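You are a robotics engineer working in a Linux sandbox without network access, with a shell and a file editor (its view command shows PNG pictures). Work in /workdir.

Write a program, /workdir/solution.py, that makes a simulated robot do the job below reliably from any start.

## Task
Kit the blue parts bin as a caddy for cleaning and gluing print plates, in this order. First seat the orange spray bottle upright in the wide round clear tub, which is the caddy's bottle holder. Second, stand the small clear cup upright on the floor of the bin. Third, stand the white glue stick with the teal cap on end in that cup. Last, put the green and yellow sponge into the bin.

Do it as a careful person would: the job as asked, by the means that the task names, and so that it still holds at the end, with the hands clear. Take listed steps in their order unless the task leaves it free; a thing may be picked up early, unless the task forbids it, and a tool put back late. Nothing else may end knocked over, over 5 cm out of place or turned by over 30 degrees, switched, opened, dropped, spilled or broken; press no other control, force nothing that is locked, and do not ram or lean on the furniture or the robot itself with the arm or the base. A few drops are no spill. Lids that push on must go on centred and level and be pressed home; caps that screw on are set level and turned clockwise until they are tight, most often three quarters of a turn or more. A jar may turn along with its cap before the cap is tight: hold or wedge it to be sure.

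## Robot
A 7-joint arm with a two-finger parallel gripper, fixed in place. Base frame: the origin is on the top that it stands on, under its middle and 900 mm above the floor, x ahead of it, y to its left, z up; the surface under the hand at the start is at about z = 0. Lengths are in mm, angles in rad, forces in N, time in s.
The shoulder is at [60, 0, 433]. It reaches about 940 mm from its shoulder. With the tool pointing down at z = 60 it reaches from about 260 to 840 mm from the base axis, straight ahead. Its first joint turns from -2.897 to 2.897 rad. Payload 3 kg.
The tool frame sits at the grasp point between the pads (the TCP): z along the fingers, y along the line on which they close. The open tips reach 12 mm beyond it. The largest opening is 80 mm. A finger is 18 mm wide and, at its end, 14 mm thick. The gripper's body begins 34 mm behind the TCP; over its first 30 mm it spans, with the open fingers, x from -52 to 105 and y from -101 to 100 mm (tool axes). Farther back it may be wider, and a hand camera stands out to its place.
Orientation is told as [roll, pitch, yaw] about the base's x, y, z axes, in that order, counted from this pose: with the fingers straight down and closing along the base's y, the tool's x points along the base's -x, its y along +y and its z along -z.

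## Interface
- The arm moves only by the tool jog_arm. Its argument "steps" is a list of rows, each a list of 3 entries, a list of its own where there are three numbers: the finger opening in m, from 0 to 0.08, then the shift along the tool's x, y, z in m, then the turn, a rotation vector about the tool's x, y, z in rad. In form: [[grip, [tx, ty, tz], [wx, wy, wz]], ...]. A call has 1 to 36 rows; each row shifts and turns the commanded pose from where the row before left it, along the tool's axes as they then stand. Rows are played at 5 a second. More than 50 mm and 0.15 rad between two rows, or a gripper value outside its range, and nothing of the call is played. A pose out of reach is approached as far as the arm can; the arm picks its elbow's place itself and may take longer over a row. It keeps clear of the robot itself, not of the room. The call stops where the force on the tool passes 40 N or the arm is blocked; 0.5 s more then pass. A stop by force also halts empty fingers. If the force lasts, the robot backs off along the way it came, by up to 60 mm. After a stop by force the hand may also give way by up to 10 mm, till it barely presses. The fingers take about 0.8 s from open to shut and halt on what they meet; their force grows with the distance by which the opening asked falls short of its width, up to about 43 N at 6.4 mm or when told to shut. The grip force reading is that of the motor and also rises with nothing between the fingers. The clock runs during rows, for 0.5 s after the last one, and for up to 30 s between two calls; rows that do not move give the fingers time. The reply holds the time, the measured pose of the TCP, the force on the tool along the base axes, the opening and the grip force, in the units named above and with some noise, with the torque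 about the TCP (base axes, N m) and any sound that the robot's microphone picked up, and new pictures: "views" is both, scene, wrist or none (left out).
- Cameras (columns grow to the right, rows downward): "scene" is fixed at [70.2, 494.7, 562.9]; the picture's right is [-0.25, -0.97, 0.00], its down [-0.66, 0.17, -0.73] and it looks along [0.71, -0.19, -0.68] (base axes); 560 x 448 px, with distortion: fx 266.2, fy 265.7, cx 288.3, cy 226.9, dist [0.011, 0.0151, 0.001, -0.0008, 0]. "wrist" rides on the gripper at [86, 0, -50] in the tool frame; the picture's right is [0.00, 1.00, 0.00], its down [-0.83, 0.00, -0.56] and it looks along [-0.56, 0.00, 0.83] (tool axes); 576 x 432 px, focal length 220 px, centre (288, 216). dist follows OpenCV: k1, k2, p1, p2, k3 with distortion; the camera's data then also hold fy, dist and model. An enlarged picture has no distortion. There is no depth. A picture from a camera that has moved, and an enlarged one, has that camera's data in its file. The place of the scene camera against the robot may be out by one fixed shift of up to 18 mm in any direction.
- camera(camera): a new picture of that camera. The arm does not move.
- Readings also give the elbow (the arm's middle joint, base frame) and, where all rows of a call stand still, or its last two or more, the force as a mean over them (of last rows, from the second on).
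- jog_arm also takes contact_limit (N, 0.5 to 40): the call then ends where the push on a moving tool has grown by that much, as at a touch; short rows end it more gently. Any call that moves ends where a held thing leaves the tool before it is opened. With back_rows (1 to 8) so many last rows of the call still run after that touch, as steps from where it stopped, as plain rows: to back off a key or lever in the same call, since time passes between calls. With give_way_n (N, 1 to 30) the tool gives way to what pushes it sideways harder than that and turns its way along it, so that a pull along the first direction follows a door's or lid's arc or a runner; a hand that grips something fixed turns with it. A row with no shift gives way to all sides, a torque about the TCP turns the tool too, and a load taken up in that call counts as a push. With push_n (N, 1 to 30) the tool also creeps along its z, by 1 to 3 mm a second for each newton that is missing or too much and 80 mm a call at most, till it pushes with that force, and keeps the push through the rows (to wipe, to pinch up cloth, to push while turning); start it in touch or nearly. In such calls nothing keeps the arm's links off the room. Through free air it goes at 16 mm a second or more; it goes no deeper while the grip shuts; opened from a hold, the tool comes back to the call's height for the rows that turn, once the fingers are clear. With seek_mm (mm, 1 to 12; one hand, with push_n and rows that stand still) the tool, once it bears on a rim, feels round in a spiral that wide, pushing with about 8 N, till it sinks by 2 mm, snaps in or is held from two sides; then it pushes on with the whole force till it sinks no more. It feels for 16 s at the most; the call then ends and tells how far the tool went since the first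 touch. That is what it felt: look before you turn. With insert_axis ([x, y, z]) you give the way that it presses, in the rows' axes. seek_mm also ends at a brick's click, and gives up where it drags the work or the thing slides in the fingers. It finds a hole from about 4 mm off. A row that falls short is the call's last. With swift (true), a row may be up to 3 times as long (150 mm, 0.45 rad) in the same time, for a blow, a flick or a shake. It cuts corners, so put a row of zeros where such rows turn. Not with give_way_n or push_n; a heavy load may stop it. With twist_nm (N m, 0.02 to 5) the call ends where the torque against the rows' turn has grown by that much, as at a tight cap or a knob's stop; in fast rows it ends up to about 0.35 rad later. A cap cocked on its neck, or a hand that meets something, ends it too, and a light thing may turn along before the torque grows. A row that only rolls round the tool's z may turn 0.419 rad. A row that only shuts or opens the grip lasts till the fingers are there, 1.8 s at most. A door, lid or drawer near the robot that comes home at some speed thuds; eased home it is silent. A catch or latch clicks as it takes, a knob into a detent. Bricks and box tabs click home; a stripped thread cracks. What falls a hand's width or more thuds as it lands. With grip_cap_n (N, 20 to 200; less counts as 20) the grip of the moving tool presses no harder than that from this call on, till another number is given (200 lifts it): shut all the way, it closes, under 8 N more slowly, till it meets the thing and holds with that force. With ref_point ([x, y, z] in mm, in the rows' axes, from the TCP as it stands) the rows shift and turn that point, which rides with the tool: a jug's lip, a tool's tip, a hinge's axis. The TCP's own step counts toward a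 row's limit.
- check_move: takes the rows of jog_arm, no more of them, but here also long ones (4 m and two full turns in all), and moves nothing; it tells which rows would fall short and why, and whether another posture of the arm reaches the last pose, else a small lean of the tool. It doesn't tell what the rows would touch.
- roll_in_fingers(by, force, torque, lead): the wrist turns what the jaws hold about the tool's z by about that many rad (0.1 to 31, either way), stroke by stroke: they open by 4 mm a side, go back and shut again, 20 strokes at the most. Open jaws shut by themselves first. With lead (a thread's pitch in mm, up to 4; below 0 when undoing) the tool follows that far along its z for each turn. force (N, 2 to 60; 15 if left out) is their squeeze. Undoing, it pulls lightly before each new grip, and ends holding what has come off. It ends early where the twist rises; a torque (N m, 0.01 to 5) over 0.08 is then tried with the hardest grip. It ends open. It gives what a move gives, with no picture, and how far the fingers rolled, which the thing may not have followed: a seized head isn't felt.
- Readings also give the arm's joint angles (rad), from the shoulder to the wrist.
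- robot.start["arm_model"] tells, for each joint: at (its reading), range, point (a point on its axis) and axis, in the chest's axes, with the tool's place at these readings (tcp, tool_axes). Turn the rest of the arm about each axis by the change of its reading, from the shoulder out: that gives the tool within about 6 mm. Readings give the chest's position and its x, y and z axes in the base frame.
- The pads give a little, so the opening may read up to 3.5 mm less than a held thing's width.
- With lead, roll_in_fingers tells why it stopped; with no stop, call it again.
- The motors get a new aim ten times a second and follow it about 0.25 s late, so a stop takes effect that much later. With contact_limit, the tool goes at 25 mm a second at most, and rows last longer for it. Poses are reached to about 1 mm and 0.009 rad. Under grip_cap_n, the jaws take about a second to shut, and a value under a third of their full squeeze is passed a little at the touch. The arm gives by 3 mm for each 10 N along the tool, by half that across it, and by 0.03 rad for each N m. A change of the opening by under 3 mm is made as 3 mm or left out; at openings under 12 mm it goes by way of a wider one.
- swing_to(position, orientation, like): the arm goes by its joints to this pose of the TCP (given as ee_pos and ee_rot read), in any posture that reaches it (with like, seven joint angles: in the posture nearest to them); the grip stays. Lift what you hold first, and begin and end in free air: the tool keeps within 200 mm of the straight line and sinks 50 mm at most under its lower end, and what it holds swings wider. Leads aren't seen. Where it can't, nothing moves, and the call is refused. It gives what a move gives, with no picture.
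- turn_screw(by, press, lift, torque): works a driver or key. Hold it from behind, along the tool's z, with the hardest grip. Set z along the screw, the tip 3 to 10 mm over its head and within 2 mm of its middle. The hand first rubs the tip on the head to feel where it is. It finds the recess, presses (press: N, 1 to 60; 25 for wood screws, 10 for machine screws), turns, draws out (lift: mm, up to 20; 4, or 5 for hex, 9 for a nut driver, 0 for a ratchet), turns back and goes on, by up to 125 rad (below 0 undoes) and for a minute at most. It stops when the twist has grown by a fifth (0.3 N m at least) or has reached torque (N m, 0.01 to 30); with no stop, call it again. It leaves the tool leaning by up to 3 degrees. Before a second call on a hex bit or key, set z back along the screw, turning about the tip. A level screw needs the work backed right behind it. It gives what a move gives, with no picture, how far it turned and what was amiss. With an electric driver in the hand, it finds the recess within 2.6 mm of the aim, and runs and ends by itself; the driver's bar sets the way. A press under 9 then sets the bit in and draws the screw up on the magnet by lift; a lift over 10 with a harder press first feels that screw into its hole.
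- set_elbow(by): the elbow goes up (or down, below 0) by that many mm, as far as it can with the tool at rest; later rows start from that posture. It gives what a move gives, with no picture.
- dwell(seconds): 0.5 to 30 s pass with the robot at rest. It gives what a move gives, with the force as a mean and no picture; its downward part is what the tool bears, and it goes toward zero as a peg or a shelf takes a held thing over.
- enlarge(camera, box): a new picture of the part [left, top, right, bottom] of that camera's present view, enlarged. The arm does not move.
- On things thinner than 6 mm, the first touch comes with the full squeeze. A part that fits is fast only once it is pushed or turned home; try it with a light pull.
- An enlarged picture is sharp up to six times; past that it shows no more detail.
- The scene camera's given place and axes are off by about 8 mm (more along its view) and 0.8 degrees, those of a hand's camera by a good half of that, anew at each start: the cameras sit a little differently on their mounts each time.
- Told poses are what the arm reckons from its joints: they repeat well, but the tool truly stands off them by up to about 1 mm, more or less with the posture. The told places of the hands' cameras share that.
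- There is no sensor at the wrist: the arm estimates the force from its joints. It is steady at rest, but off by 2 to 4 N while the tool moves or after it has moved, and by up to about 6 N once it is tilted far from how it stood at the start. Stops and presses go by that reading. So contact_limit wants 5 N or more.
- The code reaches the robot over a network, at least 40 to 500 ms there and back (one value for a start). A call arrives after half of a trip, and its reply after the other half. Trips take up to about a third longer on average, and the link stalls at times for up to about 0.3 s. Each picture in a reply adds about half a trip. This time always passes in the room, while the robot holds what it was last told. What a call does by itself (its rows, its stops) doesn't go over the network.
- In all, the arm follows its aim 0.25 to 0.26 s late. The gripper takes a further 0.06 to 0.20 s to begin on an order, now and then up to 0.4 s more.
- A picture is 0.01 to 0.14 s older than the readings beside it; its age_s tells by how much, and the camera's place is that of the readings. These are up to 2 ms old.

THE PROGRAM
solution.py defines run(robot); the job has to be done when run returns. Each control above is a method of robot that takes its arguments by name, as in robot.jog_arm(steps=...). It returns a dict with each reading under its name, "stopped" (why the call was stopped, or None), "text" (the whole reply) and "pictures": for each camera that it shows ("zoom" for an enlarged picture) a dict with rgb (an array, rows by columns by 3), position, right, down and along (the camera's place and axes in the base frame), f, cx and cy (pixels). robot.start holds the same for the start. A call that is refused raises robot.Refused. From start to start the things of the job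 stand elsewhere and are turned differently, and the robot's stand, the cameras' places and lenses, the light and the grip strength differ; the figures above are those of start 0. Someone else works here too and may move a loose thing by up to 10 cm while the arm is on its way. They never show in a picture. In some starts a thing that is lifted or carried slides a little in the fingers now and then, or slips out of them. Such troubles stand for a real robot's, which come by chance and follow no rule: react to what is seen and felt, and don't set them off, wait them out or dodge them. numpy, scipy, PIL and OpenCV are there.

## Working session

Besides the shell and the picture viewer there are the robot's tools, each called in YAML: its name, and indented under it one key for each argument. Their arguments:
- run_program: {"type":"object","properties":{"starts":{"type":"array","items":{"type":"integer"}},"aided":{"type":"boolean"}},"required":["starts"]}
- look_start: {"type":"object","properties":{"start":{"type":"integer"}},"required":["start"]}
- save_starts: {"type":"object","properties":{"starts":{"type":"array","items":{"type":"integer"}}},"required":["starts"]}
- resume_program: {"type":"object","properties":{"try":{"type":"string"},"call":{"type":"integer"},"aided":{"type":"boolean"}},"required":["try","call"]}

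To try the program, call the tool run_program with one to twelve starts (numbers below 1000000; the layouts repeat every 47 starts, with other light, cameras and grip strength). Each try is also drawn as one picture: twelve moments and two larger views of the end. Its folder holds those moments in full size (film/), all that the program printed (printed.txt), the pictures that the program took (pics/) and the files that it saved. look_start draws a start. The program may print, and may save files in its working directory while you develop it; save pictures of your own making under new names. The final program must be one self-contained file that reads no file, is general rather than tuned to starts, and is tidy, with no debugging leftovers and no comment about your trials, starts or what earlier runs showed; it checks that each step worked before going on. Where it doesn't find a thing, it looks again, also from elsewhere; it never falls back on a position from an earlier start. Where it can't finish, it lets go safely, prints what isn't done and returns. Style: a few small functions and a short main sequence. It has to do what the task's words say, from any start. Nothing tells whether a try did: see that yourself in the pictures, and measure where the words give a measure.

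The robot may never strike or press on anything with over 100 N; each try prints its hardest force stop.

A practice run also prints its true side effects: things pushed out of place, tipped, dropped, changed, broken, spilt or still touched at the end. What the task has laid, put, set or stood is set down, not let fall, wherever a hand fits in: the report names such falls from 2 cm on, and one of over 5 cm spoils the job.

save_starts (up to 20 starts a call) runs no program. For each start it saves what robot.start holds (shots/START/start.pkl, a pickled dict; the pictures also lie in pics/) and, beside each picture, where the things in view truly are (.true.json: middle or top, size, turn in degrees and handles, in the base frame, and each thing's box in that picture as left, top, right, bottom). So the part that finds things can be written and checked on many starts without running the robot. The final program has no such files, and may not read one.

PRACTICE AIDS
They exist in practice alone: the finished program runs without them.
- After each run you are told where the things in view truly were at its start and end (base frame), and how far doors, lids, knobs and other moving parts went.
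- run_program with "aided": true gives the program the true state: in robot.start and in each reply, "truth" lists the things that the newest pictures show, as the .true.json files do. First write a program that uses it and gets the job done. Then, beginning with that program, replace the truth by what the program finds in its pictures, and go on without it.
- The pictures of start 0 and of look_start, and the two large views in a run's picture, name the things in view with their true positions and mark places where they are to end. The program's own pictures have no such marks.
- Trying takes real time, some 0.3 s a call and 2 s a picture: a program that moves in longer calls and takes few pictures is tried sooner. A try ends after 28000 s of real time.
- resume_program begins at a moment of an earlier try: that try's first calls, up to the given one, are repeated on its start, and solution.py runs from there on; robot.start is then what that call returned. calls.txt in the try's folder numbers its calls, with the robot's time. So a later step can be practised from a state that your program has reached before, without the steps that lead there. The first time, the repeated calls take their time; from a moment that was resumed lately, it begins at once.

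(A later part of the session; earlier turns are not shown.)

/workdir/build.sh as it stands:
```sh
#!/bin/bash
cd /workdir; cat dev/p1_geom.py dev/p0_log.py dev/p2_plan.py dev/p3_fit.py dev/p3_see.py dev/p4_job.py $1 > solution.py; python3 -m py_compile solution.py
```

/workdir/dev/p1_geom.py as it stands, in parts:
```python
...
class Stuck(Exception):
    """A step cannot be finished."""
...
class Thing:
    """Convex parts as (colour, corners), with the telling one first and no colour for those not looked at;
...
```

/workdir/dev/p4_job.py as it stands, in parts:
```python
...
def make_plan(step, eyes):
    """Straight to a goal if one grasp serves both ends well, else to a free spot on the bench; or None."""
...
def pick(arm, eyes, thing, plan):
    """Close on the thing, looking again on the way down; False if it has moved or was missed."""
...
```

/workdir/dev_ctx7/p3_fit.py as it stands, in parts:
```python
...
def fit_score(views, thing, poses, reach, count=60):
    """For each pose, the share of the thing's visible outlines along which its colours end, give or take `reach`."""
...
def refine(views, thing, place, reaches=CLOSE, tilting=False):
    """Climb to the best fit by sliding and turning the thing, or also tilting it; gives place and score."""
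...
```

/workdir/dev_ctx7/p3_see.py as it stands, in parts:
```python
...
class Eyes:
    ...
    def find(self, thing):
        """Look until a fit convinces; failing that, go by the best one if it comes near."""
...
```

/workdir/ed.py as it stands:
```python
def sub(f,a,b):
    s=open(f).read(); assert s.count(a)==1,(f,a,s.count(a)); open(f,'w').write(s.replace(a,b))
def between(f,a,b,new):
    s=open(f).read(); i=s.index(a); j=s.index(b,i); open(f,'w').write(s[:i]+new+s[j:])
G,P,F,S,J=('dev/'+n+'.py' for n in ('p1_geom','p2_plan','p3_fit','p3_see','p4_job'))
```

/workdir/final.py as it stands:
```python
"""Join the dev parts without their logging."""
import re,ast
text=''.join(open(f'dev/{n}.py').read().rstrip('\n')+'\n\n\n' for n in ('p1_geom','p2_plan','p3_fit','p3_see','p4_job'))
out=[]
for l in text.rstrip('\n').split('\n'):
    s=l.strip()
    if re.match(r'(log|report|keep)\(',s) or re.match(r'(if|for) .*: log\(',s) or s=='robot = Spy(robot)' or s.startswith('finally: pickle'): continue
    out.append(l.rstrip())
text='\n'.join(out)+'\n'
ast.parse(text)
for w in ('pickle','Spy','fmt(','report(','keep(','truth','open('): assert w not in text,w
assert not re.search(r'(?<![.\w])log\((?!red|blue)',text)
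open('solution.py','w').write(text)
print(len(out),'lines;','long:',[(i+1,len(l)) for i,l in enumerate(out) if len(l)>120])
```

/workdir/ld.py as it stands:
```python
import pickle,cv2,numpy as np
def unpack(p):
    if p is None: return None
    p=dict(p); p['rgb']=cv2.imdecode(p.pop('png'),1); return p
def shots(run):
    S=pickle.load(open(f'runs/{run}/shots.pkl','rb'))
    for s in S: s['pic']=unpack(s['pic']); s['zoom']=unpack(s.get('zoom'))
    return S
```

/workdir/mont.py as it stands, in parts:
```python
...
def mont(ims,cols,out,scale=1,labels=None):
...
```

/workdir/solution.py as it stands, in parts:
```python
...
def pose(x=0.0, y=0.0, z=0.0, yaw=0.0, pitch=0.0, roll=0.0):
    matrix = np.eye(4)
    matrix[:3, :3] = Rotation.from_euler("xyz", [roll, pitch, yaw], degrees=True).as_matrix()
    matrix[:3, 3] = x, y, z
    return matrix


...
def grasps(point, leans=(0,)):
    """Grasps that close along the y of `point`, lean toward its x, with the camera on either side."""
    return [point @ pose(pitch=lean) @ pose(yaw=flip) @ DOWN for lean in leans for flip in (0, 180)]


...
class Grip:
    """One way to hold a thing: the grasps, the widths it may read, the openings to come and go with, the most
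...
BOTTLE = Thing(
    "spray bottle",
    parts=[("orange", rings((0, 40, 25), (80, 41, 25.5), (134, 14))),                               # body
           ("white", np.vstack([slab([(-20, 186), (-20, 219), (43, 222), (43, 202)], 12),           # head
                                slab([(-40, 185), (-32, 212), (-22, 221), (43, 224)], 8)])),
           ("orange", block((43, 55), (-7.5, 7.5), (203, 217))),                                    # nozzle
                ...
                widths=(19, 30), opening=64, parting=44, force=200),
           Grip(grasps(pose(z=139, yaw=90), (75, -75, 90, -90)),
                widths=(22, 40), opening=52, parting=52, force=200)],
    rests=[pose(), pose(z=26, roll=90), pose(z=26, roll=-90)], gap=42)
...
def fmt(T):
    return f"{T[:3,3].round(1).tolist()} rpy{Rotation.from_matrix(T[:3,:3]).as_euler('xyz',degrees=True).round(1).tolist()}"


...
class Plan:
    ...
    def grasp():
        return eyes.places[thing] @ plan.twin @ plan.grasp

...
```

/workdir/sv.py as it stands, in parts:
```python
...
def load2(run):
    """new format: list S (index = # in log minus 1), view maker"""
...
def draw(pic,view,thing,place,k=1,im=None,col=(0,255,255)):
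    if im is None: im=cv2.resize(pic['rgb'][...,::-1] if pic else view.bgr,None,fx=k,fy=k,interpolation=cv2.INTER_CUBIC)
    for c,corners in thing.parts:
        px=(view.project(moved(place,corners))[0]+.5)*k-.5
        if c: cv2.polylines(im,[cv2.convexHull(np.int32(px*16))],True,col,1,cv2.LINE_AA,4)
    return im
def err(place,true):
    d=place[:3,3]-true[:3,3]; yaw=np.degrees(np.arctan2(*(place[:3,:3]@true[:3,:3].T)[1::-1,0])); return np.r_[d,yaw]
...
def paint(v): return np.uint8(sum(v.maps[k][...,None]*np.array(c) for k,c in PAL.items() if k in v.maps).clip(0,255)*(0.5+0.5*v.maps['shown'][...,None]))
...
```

View /workdir/m.png

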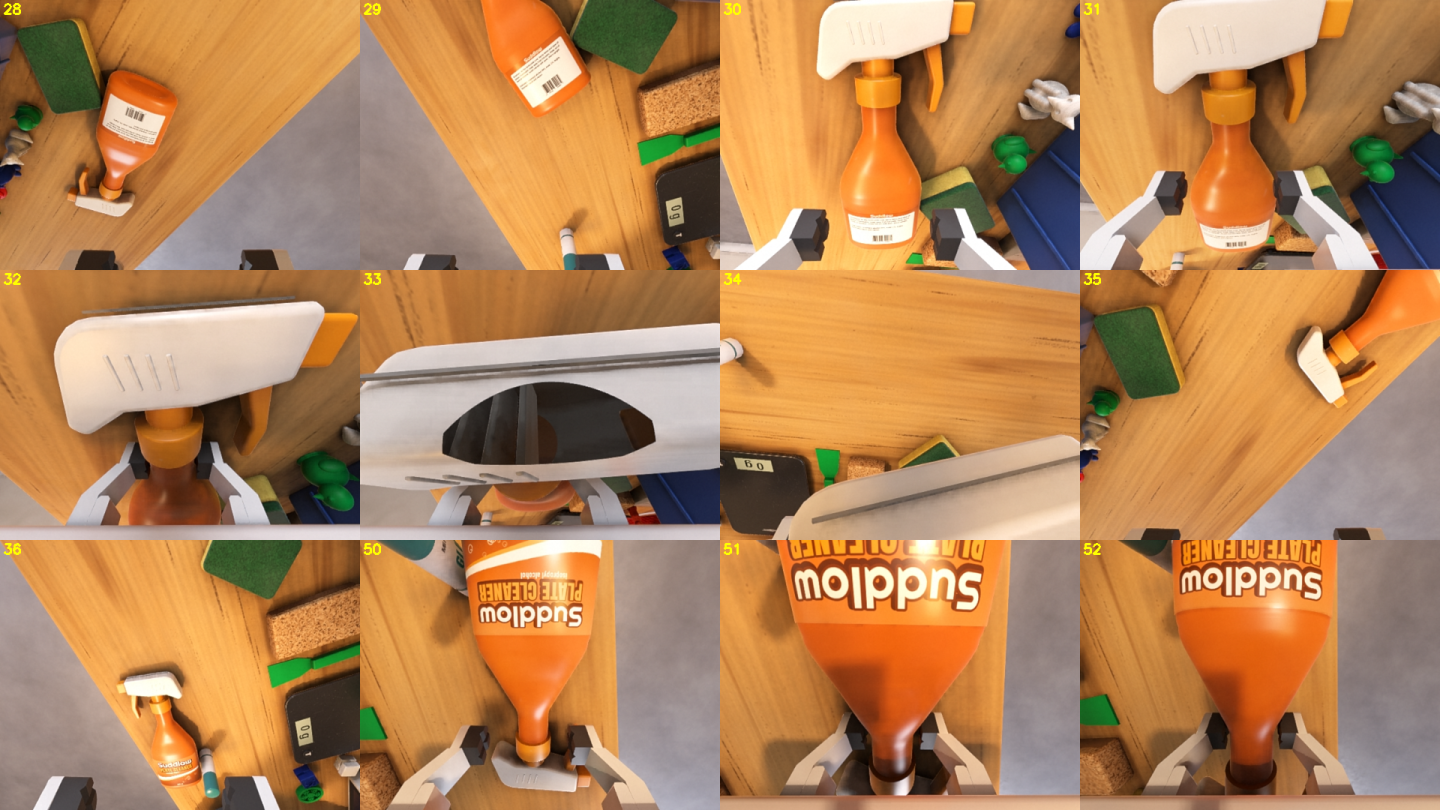

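```bash
cd /workdir && grep -h "grasp \[0.0, 0.0, 139" runs/04[01]_*/log.txt | cut -c1-70 | sort | uniq -c; python - <<'E'
from ed import *
sub(G,"""           Grip(grasps(pose(z=139, yaw=90), (75, -75, 90, -90)),
""","""           Grip([grasp for grasp in grasps(pose(z=139, yaw=90), (75, -75, 90, -90))
                 if grasp[2, 0] < 0],       # by the neck, with the camera away from the head
""")
E
./build.sh dev/x_lieb.py; python - <<'E'
from solution import *
for g in BOTTLE.grips[1].grasps: print(fmt(g), g[:3,0].round(2))
E
```

```text
      3   grasp [0.0, 0.0, 139.0] rpy[-180.0, 75.0, -90.0] goal in bin [-270.3
      5   grasp [0.0, 0.0, 139.0] rpy[-180.0, 75.0, -90.0] goal in bin [-278.8
      1   grasp [0.0, 0.0, 139.0] rpy[-90.0, -90.0, 0.0] goal in bin [-259.3, 
      3   grasp [0.0, 0.0, 139.0] rpy[180.0, 75.0, 90.0] goal in bin [-299.3, 
      1   grasp [0.0, 0.0, 139.0] rpy[180.0, 75.0, 90.0] goal in bin [-306.5, 
      1   grasp [0.0, 0.0, 139.0] rpy[90.0, -90.0, 0.0] goal in bin [-316.6, -
[0.0, 0.0, 139.0] rpy[180.0, 75.0, 90.0] [ 0.    0.26 -0.97]
[0.0, 0.0, 139.0] rpy[-180.0, 75.0, -90.0] [-0.   -0.26 -0.97]
[0.0, 0.0, 139.0] rpy[90.0, 90.0, 0.0] [ 0.  0. -1.]
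[0.0, 0.0, 139.0] rpy[-90.0, 90.0, 0.0] [-0. -0. -1.]
```

```bash
cd /workdir && python final.py && python -m pyflakes solution.py; cp solution.py dev_ctx7/solution_v2.py; diff dev_ctx6/solution_v1.py solution.py
```

```text
1134 lines; long: []
119c119,120
<     grips; the turns that leave its shape the same; its poses at rest, with the one it is set down in first."""
---
>     grips; the turns that leave its shape the same; its poses at rest, with the one it is set down in first;
>     the gap kept under it when carried: should it slip, it just clears the fingers and has not far to fall."""
124a126
>     gap: float = 26
161c163,164
<            Grip(grasps(pose(z=139, yaw=90), (75, -75, 90, -90)),
---
>            Grip([grasp for grasp in grasps(pose(z=139, yaw=90), (75, -75, 90, -90))
>                  if grasp[2, 0] < 0],       # by the neck, with the camera away from the head
163c166
<     rests=[pose(), pose(z=26, roll=90), pose(z=26, roll=-90)])
---
>     rests=[pose(), pose(z=26, roll=90), pose(z=26, roll=-90)], gap=42)
173c176
<     twins=SPINS, rests=[pose(), pose(z=28, pitch=-84.4)])
---
>     twins=SPINS, rests=[pose(), pose(z=28, pitch=-84.4)], gap=32)
218d220
< CARRY_GAP = 26                  # kept under a carried thing: it has not far to fall if it slips
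449c451
<     def carry(self, target, load, relief):
---
>     def carry(self, target, load, gap, relief):
452c454
<         need = np.maximum(sink(relief, way, load) + CARRY_GAP, sink(relief, way, HAND_CLOUD) + 15)
---
>         need = np.maximum(sink(relief, way, load) + gap, sink(relief, way, HAND_CLOUD) + 15)
1028c1030
<     if not (arm.move(raised(arm.tool, CARRY_GAP), 8) and arm.holding):
---
>     if not (arm.move(raised(arm.tool, thing.gap), 8) and arm.holding):
1030,1032c1032,1034
<     after, score = eyes.sag(thing, raised(place, CARRY_GAP))
<     askew = 8 * (thing is CUP)      # held by its rim it hangs aslant, which looks like sag
<     return after - before < 10 + askew or score < Eyes.SURE
---
>     after, score = eyes.sag(thing, raised(place, thing.gap))
>     lever = np.hypot(*(moved(place, thing.parts[0][1]).mean(0) - arm.tool[:3, 3])[:2])
>     return after - before < 10 + lever / 4 or score < Eyes.SURE     # held off its middle, it also hangs aslant
1042c1044,1045
<     if not (arm.carry(tool, load, room.relief) and arm.move(raised(tool, CARRY_GAP + short), 10, contact_limit=14)):
---
>     if not (arm.carry(tool, load, thing.gap, room.relief)
>             and arm.move(raised(tool, thing.gap + short), 10, contact_limit=14)):
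1063c1066
<         lower_load(arm, CARRY_GAP)
---
>         lower_load(arm, thing.gap)
python3.13: No module named pyflakes
```

run_program:
  starts: [1013,1014,1015,1016,1017,1018]

```text
start 1013: the program ran to its end; ended at 637 s after 307 calls; force stops 0; side effects: none; picture: runs/042_start1013/film.png
truly, at the start (base frame, mm): alcohol spray bottle middle [403.0, 313.0, 112.0], turned -20.0 degrees; sample tub middle [636.0, 212.0, 45.0], turned -135.0 degrees; rinsing cup middle [629.0, 592.0, 43.0], turned -136.0 degrees; sample bin top [672.0, 248.0, 4.0], turned -45.0 degrees; glue stick middle [335.0, 224.0, 49.0], turned -14.0 degrees; sponge middle [488.0, 205.0, 16.0]; parts bin middle [672.0, 248.0, 63.0], turned -45.0 degrees; filament spool middle [740.0, -103.0, 563.0], turned -135.0 degrees; small spray bottle trigger middle [375.0, 323.0, 180.0], turned to -0.0 degrees (shut 0.0, open 20.0); squirrel figurine middle [470.0, -23.0, 28.0], turned 175.0 degrees; printed box lid middle [552.0, 85.0, 11.0], turned -135.0 degrees; sanding block middle [424.0, 113.0, 15.0], turned -47.0 degrees; plastic scraper middle [380.0, 62.0, 6.0], turned -135.0 degrees; scrap tin middle [661.0, 32.0, 30.0], turned -135.0 degrees
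truly, at the end (base frame, mm): alcohol spray bottle middle [627.0, 215.0, 120.0], turned -60.0 degrees; sample tub middle [636.0, 212.0, 45.0], turned -135.0 degrees; rinsing cup middle [698.0, 315.0, 47.0], turned 6.0 degrees; sample bin top [672.0, 248.0, 4.0], turned -45.0 degrees; glue stick middle [699.0, 315.0, 57.0], turned -15.0 degrees; sponge middle [721.0, 258.0, 52.0]; parts bin middle [672.0, 248.0, 63.0], turned -45.0 degrees; small spray bottle trigger middle [612.0, 242.0, 188.0], turned to -0.0 degrees (shut 0.0, open 20.0); penguin figurine middle [606.0, 368.0, 27.0], turned -115.0 degrees; fox figurine middle [563.0, 327.0, 25.0], turned -145.0 degrees; gnome figurine middle [648.0, 405.0, 37.0], turned -150.0 degrees; chick figurine middle [532.0, 289.0, 20.0], turned -105.0 degrees; owl figurine middle [684.0, 446.0, 30.0], turned -125.0 degrees; printed box lid middle [552.0, 85.0, 11.0], turned -135.0 degrees; scrap tin middle [661.0, 32.0, 30.0], turned -135.0 degrees; print offcut middle [670.0, 14.0, 9.0], turned -123.0 degrees
truly, parts that move: small spray bottle trigger turns from 0 (shut) to 20 (open) degrees: -0 at the start, -0 to -0 on the way, -0 at the end; kitchen scale tare button slides from 0 (shut) to 2 (open) mm: -0 at the start, -0 to -0 on the way, -0 at the end

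start 1014: the program ran to its end; ended at 708 s after 316 calls; force stops 0; side effects: none; picture: runs/042_start1014/film.png
truly, at the start (base frame, mm): alcohol spray bottle middle [313.0, 329.0, 112.0], turned 62.0 degrees; sample tub middle [778.0, 354.0, 45.0], turned -135.0 degrees; rinsing cup middle [515.0, 388.0, 43.0], turned 51.0 degrees; glue stick middle [321.0, 229.0, 49.0], turned 122.0 degrees; sponge middle [629.0, 346.0, 16.0]; parts bin middle [813.0, 389.0, 63.0], turned -45.0 degrees; small spray bottle trigger middle [298.0, 302.0, 180.0], turned to -0.0 degrees (shut 0.0, open 20.0)
truly, at the end (base frame, mm): alcohol spray bottle middle [811.0, 383.0, 120.0], turned -164.0 degrees; sample tub middle [807.0, 376.0, 45.0], turned -123.0 degrees; rinsing cup middle [705.0, 331.0, 47.0], turned 41.0 degrees; glue stick middle [706.0, 334.0, 57.0], turned -27.0 degrees; sponge middle [752.0, 292.0, 52.0]; parts bin middle [777.0, 362.0, 63.0], turned -44.0 degrees; small spray bottle trigger middle [840.0, 391.0, 188.0], turned to -0.0 degrees (shut 0.0, open 20.0); chick figurine middle [673.0, 430.0, 20.0], turned -105.0 degrees; fox figurine middle [705.0, 468.0, 25.0], turned -145.0 degrees; penguin figurine middle [748.0, 509.0, 27.0], turned -115.0 degrees; printed box lid middle [682.0, 216.0, 11.0], turned -134.0 degrees; scrap tin middle [803.0, 173.0, 30.0], turned -135.0 degrees; print offcut middle [793.0, 191.0, 9.0], turned -135.0 degrees; gnome figurine middle [790.0, 547.0, 37.0], turned -150.0 degrees; print offcut middle [803.0, 173.0, 9.0], turned -129.0 degrees; print offcut middle [812.0, 156.0, 9.0], turned -123.0 degrees
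truly, parts that move: small spray bottle trigger turns from 0 (shut) to 20 (open) degrees: -0 at the start, -0 to -0 on the way, -0 at the end; kitchen scale tare button slides from 0 (shut) to 2 (open) mm: -0 at the start, -0 to -0 on the way, -0 at the end; green gear turns from 0 (shut) to 360 (open) degrees: -0 at the start, -0 to -0 on the way, -0 at the end; green gear turns from 0 (shut) to 360 (open) degrees: -0 at the start, -0 to -0 on the way, -0 at the end; green sun gear turns from 0 (shut) to 360 (open) degrees: 0 at the start, 0 to 0 on the way, 0 at the end; green gear turns from 0 (shut) to 360 (open) degrees: -0 at the start, -0 to -0 on the way, -0 at the end; green gear turns from 0 (shut) to 360 (open) degrees: -0 at the start, -0 to -0 on the way, -0 at the end; green gear turns from 0 (shut) to 360 (open) degrees: -0 at the start, -0 to -0 on the way, -0 at the end

start 1015: the program ran to its end; ended at 658 s after 266 calls; force stops 0; side effects: none; picture: runs/042_start1015/film.png
truly, at the start (base frame, mm): alcohol spray bottle middle [266.0, 138.0, 112.0], turned -103.0 degrees; sample tub middle [636.0, 212.0, 45.0], turned -135.0 degrees; rinsing cup middle [490.0, 449.0, 43.0], turned 120.0 degrees; sample bin top [672.0, 248.0, 4.0], turned -45.0 degrees; glue stick middle [358.0, 423.0, 49.0], turned -124.0 degrees; sponge middle [397.0, 346.0, 16.0]; parts bin middle [672.0, 248.0, 63.0], turned -45.0 degrees; small spray bottle trigger middle [272.0, 168.0, 180.0], turned to -0.0 degrees (shut 0.0, open 20.0)
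truly, at the end (base frame, mm): alcohol spray bottle middle [266.0, 138.0, 112.0], turned -103.0 degrees; sample tub middle [636.0, 212.0, 45.0], turned -135.0 degrees; rinsing cup middle [490.0, 449.0, 43.0], turned 120.0 degrees; sample bin top [672.0, 248.0, 4.0], turned -45.0 degrees; glue stick middle [358.0, 423.0, 49.0], turned -124.0 degrees; sponge middle [397.0, 346.0, 16.0]; parts bin middle [672.0, 248.0, 63.0], turned -45.0 degrees; small spray bottle trigger middle [272.0, 168.0, 180.0], turned to -0.0 degrees (shut 0.0, open 20.0); sanding block middle [424.0, 113.0, 15.0], turned -47.0 degrees; plastic scraper middle [380.0, 62.0, 6.0], turned -135.0 degrees; kitchen scale tare button middle [229.0, -38.0, 19.0], slid to -0.0 (shut 0.0, open 2.0); kitchen scale middle [329.0, -60.0, 9.0], turned -135.0 degrees; squirrel figurine middle [470.0, -23.0, 28.0], turned 175.0 degrees; printed box lid middle [552.0, 85.0, 11.0], turned -135.0 degrees; chick figurine middle [532.0, 289.0, 20.0], turned -105.0 degrees; cracked print middle [173.0, -84.0, 17.0], turned -120.0 degrees
truly, parts that move: small spray bottle trigger turns from 0 (shut) to 20 (open) degrees: -0 at the start, -0 to -0 on the way, -0 at the end; kitchen scale tare button slides from 0 (shut) to 2 (open) mm: -0 at the start, -0 to -0 on the way, -0 at the end
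Stopped: the spray bottle did not get to its place
Not done: seat the spray bottle in the tub
Not done: stand the cup in the bin
Not done: stand the glue stick in the cup
Not done: put the sponge into the bin

start 1016: the program ran to its end; ended at 610 s after 282 calls; force stops 0; side effects: none; picture: runs/042_start1016/film.png
truly, at the start (base frame, mm): alcohol spray bottle middle [479.0, 422.0, 112.0], turned 141.0 degrees; sample tub middle [778.0, 354.0, 45.0], turned -135.0 degrees; rinsing cup middle [501.0, 537.0, 43.0], turned -35.0 degrees; sample bin top [813.0, 389.0, 4.0], turned -45.0 degrees; glue stick middle [260.0, 236.0, 49.0], turned -97.0 degrees; sponge middle [600.0, 353.0, 16.0]; parts bin middle [813.0, 389.0, 63.0], turned -45.0 degrees; small spray bottle trigger middle [503.0, 403.0, 180.0], turned to -0.0 degrees (shut 0.0, open 20.0); kitchen scale tare button middle [371.0, 103.0, 19.0], slid to -0.0 (shut 0.0, open 2.0); kitchen scale middle [470.0, 81.0, 9.0], turned -135.0 degrees; cracked print middle [314.0, 58.0, 17.0], turned -120.0 degrees
truly, at the end (base frame, mm): alcohol spray bottle middle [809.0, 381.0, 120.0], turned -165.0 degrees; sample tub middle [804.0, 375.0, 45.0], turned -123.0 degrees; rinsing cup middle [707.0, 329.0, 47.0], turned -76.0 degrees; glue stick middle [708.0, 332.0, 57.0], turned -94.0 degrees; sponge middle [754.0, 288.0, 52.0]; parts bin middle [779.0, 361.0, 63.0], turned -45.0 degrees; small spray bottle trigger middle [839.0, 389.0, 188.0], turned to -0.0 degrees (shut 0.0, open 20.0); chick figurine middle [673.0, 430.0, 20.0], turned -105.0 degrees; fox figurine middle [705.0, 468.0, 25.0], turned -145.0 degrees; penguin figurine middle [748.0, 509.0, 27.0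], turned -115.0 degrees; printed box lid middle [682.0, 217.0, 11.0], turned -135.0 degrees; scrap tin middle [803.0, 173.0, 30.0], turned -135.0 degrees; print offcut middle [793.0, 191.0, 9.0], turned -135.0 degrees; gnome figurine middle [789.0, 547.0, 37.0], turned -150.0 degrees; print offcut middle [803.0, 173.0, 9.0], turned -129.0 degrees; print offcut middle [812.0, 156.0, 9.0], turned -123.0 degrees
truly, parts that move: small spray bottle trigger turns from 0 (shut) to 20 (open) degrees: -0 at the start, -0 to -0 on the way, -0 at the end; kitchen scale tare button slides from 0 (shut) to 2 (open) mm: -0 at the start, -0 to -0 on the way, -0 at the end; green gear turns from 0 (shut) to 360 (open) degrees: -0 at the start, -0 to -0 on the way, -0 at the end; green gear turns from 0 (shut) to 360 (open) degrees: -0 at the start, -0 to -0 on the way, -0 at the end; green sun gear turns from 0 (shut) to 360 (open) degrees: 0 at the start, 0 to 0 on the way, 0 at the end; green gear turns from 0 (shut) to 360 (open) degrees: -0 at the start, -0 to -0 on the way, -0 at the end; dryer heat dial turns from -45 (shut) to 45 (open) degrees: -45 at the start, -45 to -45 on the way, -45 at the end; green gear turns from 0 (shut) to 360 (open) degrees: -0 at the start, -0 to -0 on the way, -0 at the end

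start 1017: the program ran to its end; ended at 685 s after 280 calls; force stops 0; side effects: none; picture: runs/042_start1017/film.png
truly, at the start (base frame, mm): alcohol spray bottle middle [597.0, 698.0, 112.0], turned 178.0 degrees; sample tub middle [778.0, 354.0, 45.0], turned -135.0 degrees; rinsing cup middle [462.0, 434.0, 43.0], turned 27.0 degrees; glue stick middle [282.0, 158.0, 49.0], turned 139.0 degrees; sponge middle [595.0, 393.0, 16.0]; parts bin middle [813.0, 389.0, 63.0], turned -45.0 degrees
truly, at the end (base frame, mm): alcohol spray bottle middle [812.0, 387.0, 120.0], turned -154.0 degrees; sample tub middle [809.0, 380.0, 45.0], turned -134.0 degrees; rinsing cup middle [703.0, 331.0, 47.0], turned 9.0 degrees; sample bin top [776.0, 363.0, 4.0], turned -45.0 degrees; glue stick middle [704.0, 330.0, 57.0], turned 32.0 degrees; sponge middle [758.0, 300.0, 52.0]; parts bin middle [776.0, 363.0, 63.0], turned -45.0 degrees; small spray bottle trigger middle [840.0, 401.0, 188.0], turned to -0.0 degrees (shut 0.0, open 20.0); fox figurine middle [705.0, 468.0, 25.0], turned -145.0 degrees; chick figurine middle [673.0, 430.0, 20.0], turned -105.0 degrees; penguin figurine middle [748.0, 509.0, 27.0], turned -115.0 degrees; gnome figurine middle [789.0, 547.0, 37.0], turned -150.0 degrees; printed box lid middle [682.0, 216.0, 11.0], turned -135.0 degrees; owl figurine middle [825.0, 588.0, 30.0], turned -125.0 degrees; scrap tin middle [803.0, 173.0, 30.0], turned -135.0 degrees; sanding block middle [566.0, 255.0, 15.0], turned -47.0 degrees
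truly, parts that move: green sun gear turns from 0 (shut) to 360 (open) degrees: 0 at the start, 0 to 0 on the way, 0 at the end; kitchen scale tare button slides from 0 (shut) to 2 (open) mm: -0 at the start, -0 to -0 on the way, -0 at the end; green gear turns from 0 (shut) to 360 (open) degrees: -0 at the start, -0 to -0 on the way, -0 at the end; green gear turns from 0 (shut) to 360 (open) degrees: -0 at the start, -0 to -0 on the way, -0 at the end; green gear turns from 0 (shut) to 360 (open) degrees: -0 at the start, -0 to -0 on the way, -0 at the end; green gear turns from 0 (shut) to 360 (open) degrees: -0 at the start, -0 to -0 on the way, -0 at the end; small spray bottle trigger turns from 0 (shut) to 20 (open) degrees: -0 at the start, -0 to -0 on the way, -0 at the end; dryer lid turns from 0 (shut) to 100 (open) degrees: -0 at the start, -0 to -0 on the way, -0 at the end

start 1018: the program ran to its end; ended at 499 s after 233 calls; force stops 0; side effects: none; picture: runs/042_start1018/film.png
truly, at the start (base frame, mm): alcohol spray bottle middle [290.0, 399.0, 112.0], turned -122.0 degrees; sample tub middle [636.0, 212.0, 45.0], turned -135.0 degrees; rinsing cup middle [382.0, 324.0, 43.0], turned 90.0 degrees; sample bin top [672.0, 248.0, 4.0], turned -45.0 degrees; glue stick middle [236.0, 315.0, 49.0], turned 49.0 degrees; sponge middle [488.0, 205.0, 16.0]; parts bin middle [672.0, 248.0, 63.0], turned -45.0 degrees; sanding block middle [424.0, 113.0, 15.0], turned -47.0 degrees; printed box lid middle [552.0, 85.0, 11.0], turned -135.0 degrees; squirrel figurine middle [470.0, -23.0, 28.0], turned 175.0 degrees; plastic scraper middle [380.0, 62.0, 6.0], turned -135.0 degrees; chick figurine middle [532.0, 289.0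, 20.0], turned -105.0 degrees; scrap tin middle [661.0, 32.0, 30.0], turned -135.0 degrees; print offcut middle [652.0, 50.0, 9.0], turned -135.0 degrees; filament spool middle [740.0, -103.0, 563.0], turned -135.0 degrees; print offcut middle [661.0, 32.0, 9.0], turned -129.0 degrees
truly, at the end (base frame, mm): alcohol spray bottle middle [636.0, 203.0, 120.0], turned 120.0 degrees; sample tub middle [636.0, 212.0, 45.0], turned -135.0 degrees; rinsing cup middle [699.0, 315.0, 47.0], turned 67.0 degrees; sample bin top [672.0, 248.0, 4.0], turned -45.0 degrees; glue stick middle [698.0, 316.0, 57.0], turned 25.0 degrees; sponge middle [726.0, 256.0, 52.0]; parts bin middle [672.0, 248.0, 63.0], turned -45.0 degrees; small spray bottle trigger middle [651.0, 176.0, 188.0], turned to -0.0 degrees (shut 0.0, open 20.0); penguin figurine middle [606.0, 368.0, 27.0], turned -115.0 degrees; fox figurine middle [563.0, 327.0, 25.0], turned -145.0 degrees; gnome figurine middle [648.0, 405.0, 37.0], turned -150.0 degrees; chick figurine middle [532.0, 289.0, 20.0], turned -105.0 degrees; owl figurine middle [684.0, 446.0, 30.0], turned -125.0 degrees; printed box lid middle [552.0, 85.0, 11.0], turned -135.0 degrees; print offcut middle [652.0, 50.0, 9.0], turned -135.0 degrees; scrap tin middle [661.0, 32.0, 30.0], turned -135.0 degrees
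truly, parts that move: kitchen scale tare button slides from 0 (shut) to 2 (open) mm: -0 at the start, -0 to -0 on the way, -0 at the end; small spray bottle trigger turns from 0 (shut) to 20 (open) degrees: -0 at the start, -0 to -0 on the way, -0 at the end
```

```bash
cd /workdir; sed -n 60,130p runs/042_start1015/calls.txt | tr '\n' ';'; cat > dev/x_once.py <<'E'

def carry_out(arm, eyes, step):
    thing = step.thing
    for _ in range(2):
        plan = make_plan(step, eyes)
        if plan and pick(arm, eyes, thing, plan):
            raise Stuck("picked")
        eyes.find(thing)
    raise Stuck("not picked")
E
./build.sh dev/x_once.py
```

```text
60 162.9 s jog_arm;61 163.2 s enlarge;62 171.4 s jog_arm;63 172.5 s set_elbow;64 174.5 s jog_arm;65 175.5 s set_elbow;66 176.5 s jog_arm;67 176.8 s enlarge;68 178.4 s jog_arm;69 178.7 s enlarge;70 186.1 s jog_arm;71 187.8 s set_elbow;72 190.6 s jog_arm;73 191.6 s set_elbow;74 192.8 s jog_arm;75 193.1 s enlarge;76 200.4 s jog_arm;77 201.7 s set_elbow;78 203.1 s jog_arm;79 203.3 s enlarge;80 210.7 s jog_arm;81 212.3 s set_elbow;82 213.3 s jog_arm;83 214.3 s set_elbow;84 215.3 s jog_arm;85 215.6 s enlarge;86 227.6 s jog_arm;87 228.8 s set_elbow;88 231.6 s jog_arm;89 233.0 s set_elbow;90 233.9 s jog_arm;91 234.2 s enlarge;92 235.8 s jog_arm;93 236.1 s enlarge;94 243.6 s jog_arm;95 244.8 s set_elbow;96 247.6 s jog_arm;97 248.7 s set_elbow;98 249.8 s jog_arm;99 250.1 s enlarge;100 257.5 s jog_arm;101 258.5 s set_elbow;102 259.9 s jog_arm;103 260.1 s enlarge;104 267.5 s jog_arm;105 269.2 s set_elbow;106 270.1 s jog_arm;107 270.4 s enlarge;108 282.4 s jog_arm;109 283.6 s set_elbow;110 286.4 s jog_arm;111 287.8 s set_elbow;112 288.8 s jog_arm;113 289.1 s enlarge;114 290.7 s jog_arm;115 291.0 s enlarge;116 298.5 s jog_arm;117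 301.2 s jog_arm;118 302.5 s set_elbow;119 303.7 s jog_arm;120 303.9 s enlarge;121 311.3 s jog_arm;122 312.7 s set_elbow;123 313.7 s jog_arm;124 315.1 s jog_arm;125 315.3 s enlarge;126 322.7 s jog_arm;127 324.0 s set_elbow;128 324.9 s jog_arm;129 325.2 s enlarge;130 336.7 s jog_arm;
```

run_program:
  starts: [1015]
  aided: true

```text
start 1015: the program ran to its end; ended at 198 s after 84 calls; force stops 0; side effects: none; picture: runs/043_start1015/film.png
truly, at the start (base frame, mm): alcohol spray bottle middle [266.0, 138.0, 112.0], turned -103.0 degrees; sample tub middle [636.0, 212.0, 45.0], turned -135.0 degrees; rinsing cup middle [490.0, 449.0, 43.0], turned 120.0 degrees; sample bin top [672.0, 248.0, 4.0], turned -45.0 degrees; glue stick middle [358.0, 423.0, 49.0], turned -124.0 degrees; sponge middle [397.0, 346.0, 16.0]; parts bin middle [672.0, 248.0, 63.0], turned -45.0 degrees; small spray bottle trigger middle [272.0, 168.0, 180.0], turned to -0.0 degrees (shut 0.0, open 20.0)
truly, at the end (base frame, mm): alcohol spray bottle middle [266.0, 138.0, 112.0], turned -102.0 degrees; sample tub middle [636.0, 212.0, 45.0], turned -135.0 degrees; rinsing cup middle [490.0, 449.0, 43.0], turned 120.0 degrees; sample bin top [672.0, 248.0, 4.0], turned -45.0 degrees; glue stick middle [358.0, 423.0, 49.0], turned -124.0 degrees; sponge middle [397.0, 346.0, 16.0]; parts bin middle [672.0, 248.0, 63.0], turned -45.0 degrees; sanding block middle [424.0, 113.0, 15.0], turned -47.0 degrees; plastic scraper middle [380.0, 62.0, 6.0], turned -135.0 degrees; kitchen scale tare button middle [229.0, -38.0, 19.0], slid to -0.0 (shut 0.0, open 2.0); kitchen scale middle [329.0, -60.0, 9.0], turned -135.0 degrees; cracked print middle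 [173.0, -84.0, 17.0], turned -120.0 degrees; squirrel figurine middle [470.0, -23.0, 28.0], turned 175.0 degrees; printed box lid middle [552.0, 85.0, 11.0], turned -135.0 degrees; chick figurine middle [532.0, 289.0, 20.0], turned -105.0 degrees; cracked print middle [228.0, -139.0, 14.0], turned -155.0 degrees
truly, parts that move: small spray bottle trigger turns from 0 (shut) to 20 (open) degrees: -0 at the start, -0 to -0 on the way, -0 at the end; kitchen scale tare button slides from 0 (shut) to 2 (open) mm: -0 at the start, -0 to -0 on the way, -0 at the end; green sun gear turns from 0 (shut) to 360 (open) degrees: 0 at the start, 0 to 0 on the way, 0 at the end
Stopped: picked
Not done: seat the spray bottle in the tub
Not done: stand the cup in the bin
Not done: stand the glue stick in the cup
Not done: put the sponge into the bin
```

```bash
cd /workdir && grep -n "" runs/043_start1015/log.txt | sed -n '/plan spray/,$p' | cut -c1-250 | head -40; grep "^see" runs/043_start1015/log.txt | head -20 | cut -c1-170
```

```text
72:plan spray bottle take 1.2 leave 1.0 direct 2.4 18
73:   jog 32 {} t=178.3 p=[295.5, 166.1, 298.5] r=[-0.002, 0.567, 1.499] F=[0.0, -1.5, 1.9] w=63.9 ff=0.1 q=[0.39, -0.34, 0.45, 2.76, -0.24, 1.13, -0.57]
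74:   elbow t=179.3 p=[295.7, 166.1, 298.5] r=[0.0, 0.567, 1.501] F=[0.2, -1.6, 1.9] w=63.9 ff=0.1 q=[0.39, -0.34, 0.45, 2.76, -0.24, 1.13, -0.57] TEXT out of reach, approached as far as the arm can: row 1
75:   jog 6 {} t=181.4 p=[270.0, 154.6, 300.0] r=[0.007, 0.611, 1.372] F=[-0.4, -0.8, 1.1] w=63.9 ff=0.1 q=[0.4, -0.37, 0.46, 2.78, -0.17, 1.22, -0.48]
76:   elbow t=182.5 p=[270.0, 154.6, 299.9] r=[0.007, 0.611, 1.37] F=[-0.6, -0.7, 0.9] w=63.9 ff=0.0 q=[0.4, -0.37, 0.46, 2.78, -0.17, 1.22, -0.48] TEXT out of reach, approached as far as the arm can: row 1
77:   jog 1 {} t=183.4 p=[270.0, 154.8, 298.7] r=[-0.007, 0.616, 1.37] F=[0.3, -1.6, 2.0] w=63.9 ff=0.0 q=[0.4, -0.37, 0.46, 2.79, -0.18, 1.22, -0.48]
78:see #18 confirm spray bottle 0.61 [264.4, 129.2, 0.0] rpy[0.0, 0.0, 77.0] err [0.1, -1.5, 0.0] yaw 0.0
79:   jog 3 {} t=185.3 p=[269.4, 153.8, 248.4] r=[0.002, 0.607, 1.346] F=[-0.2, -1.3, 1.8] w=63.9 ff=0.0 q=[0.36, -0.21, 0.48, 2.81, -0.23, 1.06, -0.37]
80:see #19 confirm spray bottle 0.32 [265.1, 129.8, 0.0] rpy[0.0, 0.0, 77.9] err [0.7, -0.9, 0.0] yaw 0.9
81:   jog 1 {} t=186.8 p=[270.7, 155.1, 249.1] r=[-0.005, 0.614, 1.361] F=[0.2, -0.9, 1.3] w=63.9 ff=0.0 q=[0.36, -0.21, 0.48, 2.81, -0.25, 1.06, -0.37]
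82:   jog 5 {'contact_limit': 9} t=189.4 p=[264.7, 129.3, 211.8] r=[0.002, 0.607, 1.354] F=[0.2, -0.4, 2.2] w=63.9 ff=0.1 q=[0.31, -0.13, 0.47, 2.88, -0.34, 0.92, -0.32]
83:   jog 1 {'grip_cap_n': 200} t=190.9 p=[264.7, 129.6, 211.9] r=[0.007, 0.609, 1.358] F=[-1.4, -1.0, 1.7] w=24.1 ff=39.6 q=[0.31, -0.13, 0.46, 2.88, -0.34, 0.92, -0.32]
84:   jog 2 {} t=192.1 p=[264.7, 129.6, 211.9] r=[0.007, 0.609, 1.358] F=[-1.5, -0.8, 1.9] w=24.1 ff=40.5 q=[0.31, -0.13, 0.46, 2.88, -0.34, 0.92, -0.32]
85:GRIP spray bottle 24.1 40.5
86:   jog 32 {'contact_limit': 8} t=193.3 p=[264.6, 130.3, 211.8] r=[0.004, 0.607, 1.356] F=[-0.7, 0.3, 0.6] w=24.1 ff=39.7 q=[0.31, -0.13, 0.47, 2.88, -0.34, 0.92, -0.32] STOP stopped in row 2: the force on the tool changed by as much as was asked; 
87:   jog 1 {'grip_cap_n': 200} t=194.5 p=[264.6, 130.2, 211.7] r=[0.004, 0.607, 1.356] F=[-0.3, -0.1, 0.5] w=43.9 ff=0.1 q=[0.31, -0.13, 0.47, 2.88, -0.34, 0.92, -0.32]
88:   jog 2 {} t=195.7 p=[264.6, 130.2, 211.7] r=[0.004, 0.607, 1.356] F=[-0.1, -0.2, 0.4] w=43.9 ff=0.1 q=[0.31, -0.13, 0.47, 2.88, -0.34, 0.92, -0.32]
89:   jog 6 {} t=197.6 p=[270.5, 155.1, 248.5] r=[0.004, 0.607, 1.356] F=[-0.1, -1.1, 0.8] w=43.9 ff=0.1 q=[0.36, -0.21, 0.48, 2.81, -0.24, 1.06, -0.38]
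see #13 survey spray bottle 0.45 [264.6, 129.1, 0.0] rpy[0.0, 0.0, 78.7] err [0.1, -1.6, 0.0] yaw 1.7
see #13 survey cup 0.63 [490.4, 449.0, 0.0] rpy[0.0, 0.0, -26.5] err [0.4, 0.0, 0.0]
see #13 survey glue stick 0.70 [359.5, 423.3, 0.0] rpy[0.0, 0.0, -109.0] err [1.5, 0.3, 0.0]
see #13 survey sponge 0.56 [398.0, 345.9, 16.5] rpy[0.0, 0.0, 149.9] err [1.0, -0.1, 0.5] yaw -0.4
see #16 study bin 0.56 [672.9, 247.7, 0.0] rpy[0.0, 0.0, -45.0] err [0.9, -0.3, 0.0] yaw -0.0
see #16 study tub 0.48 [637.9, 211.6, 4.0] rpy[0.0, 0.0, -0.7] err [1.9, -0.4, 0.0]
see #18 confirm spray bottle 0.61 [264.4, 129.2, 0.0] rpy[0.0, 0.0, 77.0] err [0.1, -1.5, 0.0] yaw 0.0
see #19 confirm spray bottle 0.32 [265.1, 129.8, 0.0] rpy[0.0, 0.0, 77.9] err [0.7, -0.9, 0.0] yaw 0.9
```

```bash
cd /workdir; ls runs/042_start1015/pics | grep png | tr '\n' ' '; grep -n "def confirm" -A14 dev/p3_see.py; cat sv.py | head -60
```

```text
000_scene.png 000_wrist.png 005_wrist.png 010_wrist.png 017_wrist.png 022_wrist.png 027_wrist.png 032_wrist.png 036_wrist.png 041_wrist.png 046_wrist.png 051_wrist.png 056_wrist.png 061_wrist.png 066_zoom.png 071_zoom.png 076_zoom.png 083_zoom.png 085_zoom.png 092_zoom.png 097_zoom.png 104_zoom.png 111_zoom.png 113_zoom.png 120_zoom.png 125_zoom.png 129_zoom.png 136_zoom.png 138_zoom.png 144_zoom.png 150_zoom.png 154_zoom.png 161_zoom.png 163_zoom.png 170_zoom.png 176_zoom.png 181_zoom.png 188_zoom.png 190_zoom.png 195_zoom.png 200_zoom.png 206_zoom.png 213_zoom.png 215_zoom.png 221_zoom.png 226_zoom.png 230_zoom.png 237_zoom.png 239_zoom.png 245_zoom.png 250_zoom.png 254_zoom.png 261_zoom.png 263_zoom.png 269_zoom.png 276_zoom.png 280_zoom.png 286_zoom.png 288_zoom.png 295_zoom.png 299_zoom.png 303_zoom.png 107:    def confirm(self, thing):
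108-        """From where the hand is: whether the thing is still at its place, which is made more exact."""
109-        expected = self.places[thing]
110-        place, score = refine([self.zoom(moved(expected, thing.corners))], thing, expected, (5, 2.5, 1.2))
111-        report("confirm", thing, place, score)
112-        if score < self.SURE or apart(place, expected) > 8:
113-            return False
114-        self.places[thing] = place
115-        return True
116-
117-    def study(self, thing, expected):
118-        """Look from three sides at where the thing is expected, or at the bin if in there; gives place and score."""
119-        inside = over_bin(self.places, thing.middle(expected))
120-        centre = self.places[BIN][:3, 3] if inside else thing.middle(expected) * (1, 1, 0)
121-        region = moved(self.places[BIN], BIN.corners) if inside else centre + block((-90, 90), (-90, 90), (0, 100))
# offline harness
from ld import *; from mont import mont
import glob,time,sys,os
exec(''.join(open(f'dev/{n}.py').read() for n in ('p1_geom','p0_log','p2_plan','p3_fit','p3_see','p4_job')))
def log(*a): 
    if os.environ.get('V'): print(*a)
def load(run,n=6):
    S=shots(run); cast=colour_cast(S[0]['pic']); f=f'runs/{run}/mount.npy'
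    for s in S:
        for k in ('pic','zoom'):
            if s[k]: s[k]['fingers']=moved(s['tool'],finger_points(s['width']))
    for s in S: s['T']={NAMES[k]:true_pose(t) for k,t in s['truth'].items()}
    M=np.load(f); return S,lambda p:View(p,p['fingers'],cast,M)
def load2(run):
    """new format: list S (index = # in log minus 1), view maker"""
    S=pickle.load(open(f'runs/{run}/shots.pkl','rb')); M=[s['data'][0] for s in S if s['tag']=='mount']; M=M[0] if M else pose()
    cast=colour_cast(dict(rgb=cv2.imread(sorted(glob.glob(f'runs/{run}/pics/000_wrist.png'))[0])[...,::-1])) if glob.glob(f'runs/{run}/pics/000_wrist.png') else None
    for s in S:
        if 'pic' in s:
            r=np.degrees(s['ee'][1]); s['tool']=pose(*s['ee'][0],r[2],r[1],r[0])@DOWN; s['T']={NAMES[k]:true_pose(t) for k,t in s['truth'].items()}
    if cast is None: cast=colour_cast(unpack(S[0]['pic']))
    def V(i,mount=None):
        s=S[i]; p=unpack(s['pic']); v=View(p,moved(s['tool'],finger_points(s['width'])),cast,M if mount is None else mount); v.bgr=np.ascontiguousarray(p['rgb'][...,::-1]); return v
    return S,V
def draw(pic,view,thing,place,k=1,im=None,col=(0,255,255)):
    if im is None: im=cv2.resize(pic['rgb'][...,::-1] if pic else view.bgr,None,fx=k,fy=k,interpolation=cv2.INTER_CUBIC)
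    for c,corners in thing.parts:
        px=(view.project(moved(place,corners))[0]+.5)*k-.5
        if c: cv2.polylines(im,[cv2.convexHull(np.int32(px*16))],True,col,1,cv2.LINE_AA,4)
    return im
def err(place,true):
    d=place[:3,3]-true[:3,3]; yaw=np.degrees(np.arctan2(*(place[:3,:3]@true[:3,:3].T)[1::-1,0])); return np.r_[d,yaw]
RUNS=[d[5:] for d in sorted(glob.glob('runs/011*'))]
PAL={"wood":(60,110,140),"orange":(0,128,255),"blue":(255,0,0),"white":(255,255,255),"teal":(200,200,0),"green":(0,130,0),"yellow":(0,255,255),"scarlet":(0,0,255),"bright green":(0,255,0)}
def paint(v): return np.uint8(sum(v.maps[k][...,None]*np.array(c) for k,c in PAL.items() if k in v.maps).clip(0,255)*(0.5+0.5*v.maps['shown'][...,None]))
def showmap(bare,clutter,places):
    im=cv2.applyColorMap(np.uint8(clutter*1.9),cv2.COLORMAP_JET); im[clutter==0]=0; im[bare>0]=(120,120,120)
    im=cv2.resize(im,None,fx=3,fy=3,interpolation=cv2.INTER_NEAREST)
    for t,p in places.items():
        t=t if not isinstance(t,str) else [x for x in NAMES.values() if x.name==t][0]
        cv2.polylines(im,[cv2.convexHull(np.int32(((moved(p,t.corners)[:,:2]-CORNER)/CELL+.5)*3)[:,::-1].copy())],True,(255,255,255),1)
    return np.ascontiguousarray(im[::-1,::-1])
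```

```bash
cd /workdir && cat > t34.py <<'E'
from sv import *
S,V=load2('043_start1015')
idx=[i for i,s in enumerate(S) if 'pic' in s][-2:]
ims=[]
for i in idx:
    v=V(i); T=S[i]['T'][BOTTLE]
    p,sc=refine([v],BOTTLE,T,(5,2.5,1.2))
    parts={c+str(k):round(float(fit_score([v],Thing('x',[BOTTLE.parts[k]]),p[None],2.5)[0]),2) for k,(c,_) in enumerate(BOTTLE.parts) if c}
    print(i,sc,err(p,T),parts,fit_score([v],BOTTLE,p[None],2.5))
    ims+=[draw(None,v,BOTTLE,p),paint(v)]
ims+=[cv2.imread(f'runs/042_start1015/pics/{n}_zoom.png') for n in ('083','085','111','113')]
mont(ims,4,'m.png',0.6)
E
python t34.py
```

```text
17 0.611465620980698 [ 2.41543340e-01 -1.14571262e+00 -1.42108547e-14 -1.55092227e-01] {'orange0': 0.12, 'white1': 0.88, 'orange2': 0.18} [0.61146562]
18 0.27578523716809356 [ 2.60000000e-01 -1.38000000e+00  0.00000000e+00 -7.46959187e-16] {'orange0': -0.0, 'white1': 0.89, 'orange2': 0.19} [0.66808584]
```

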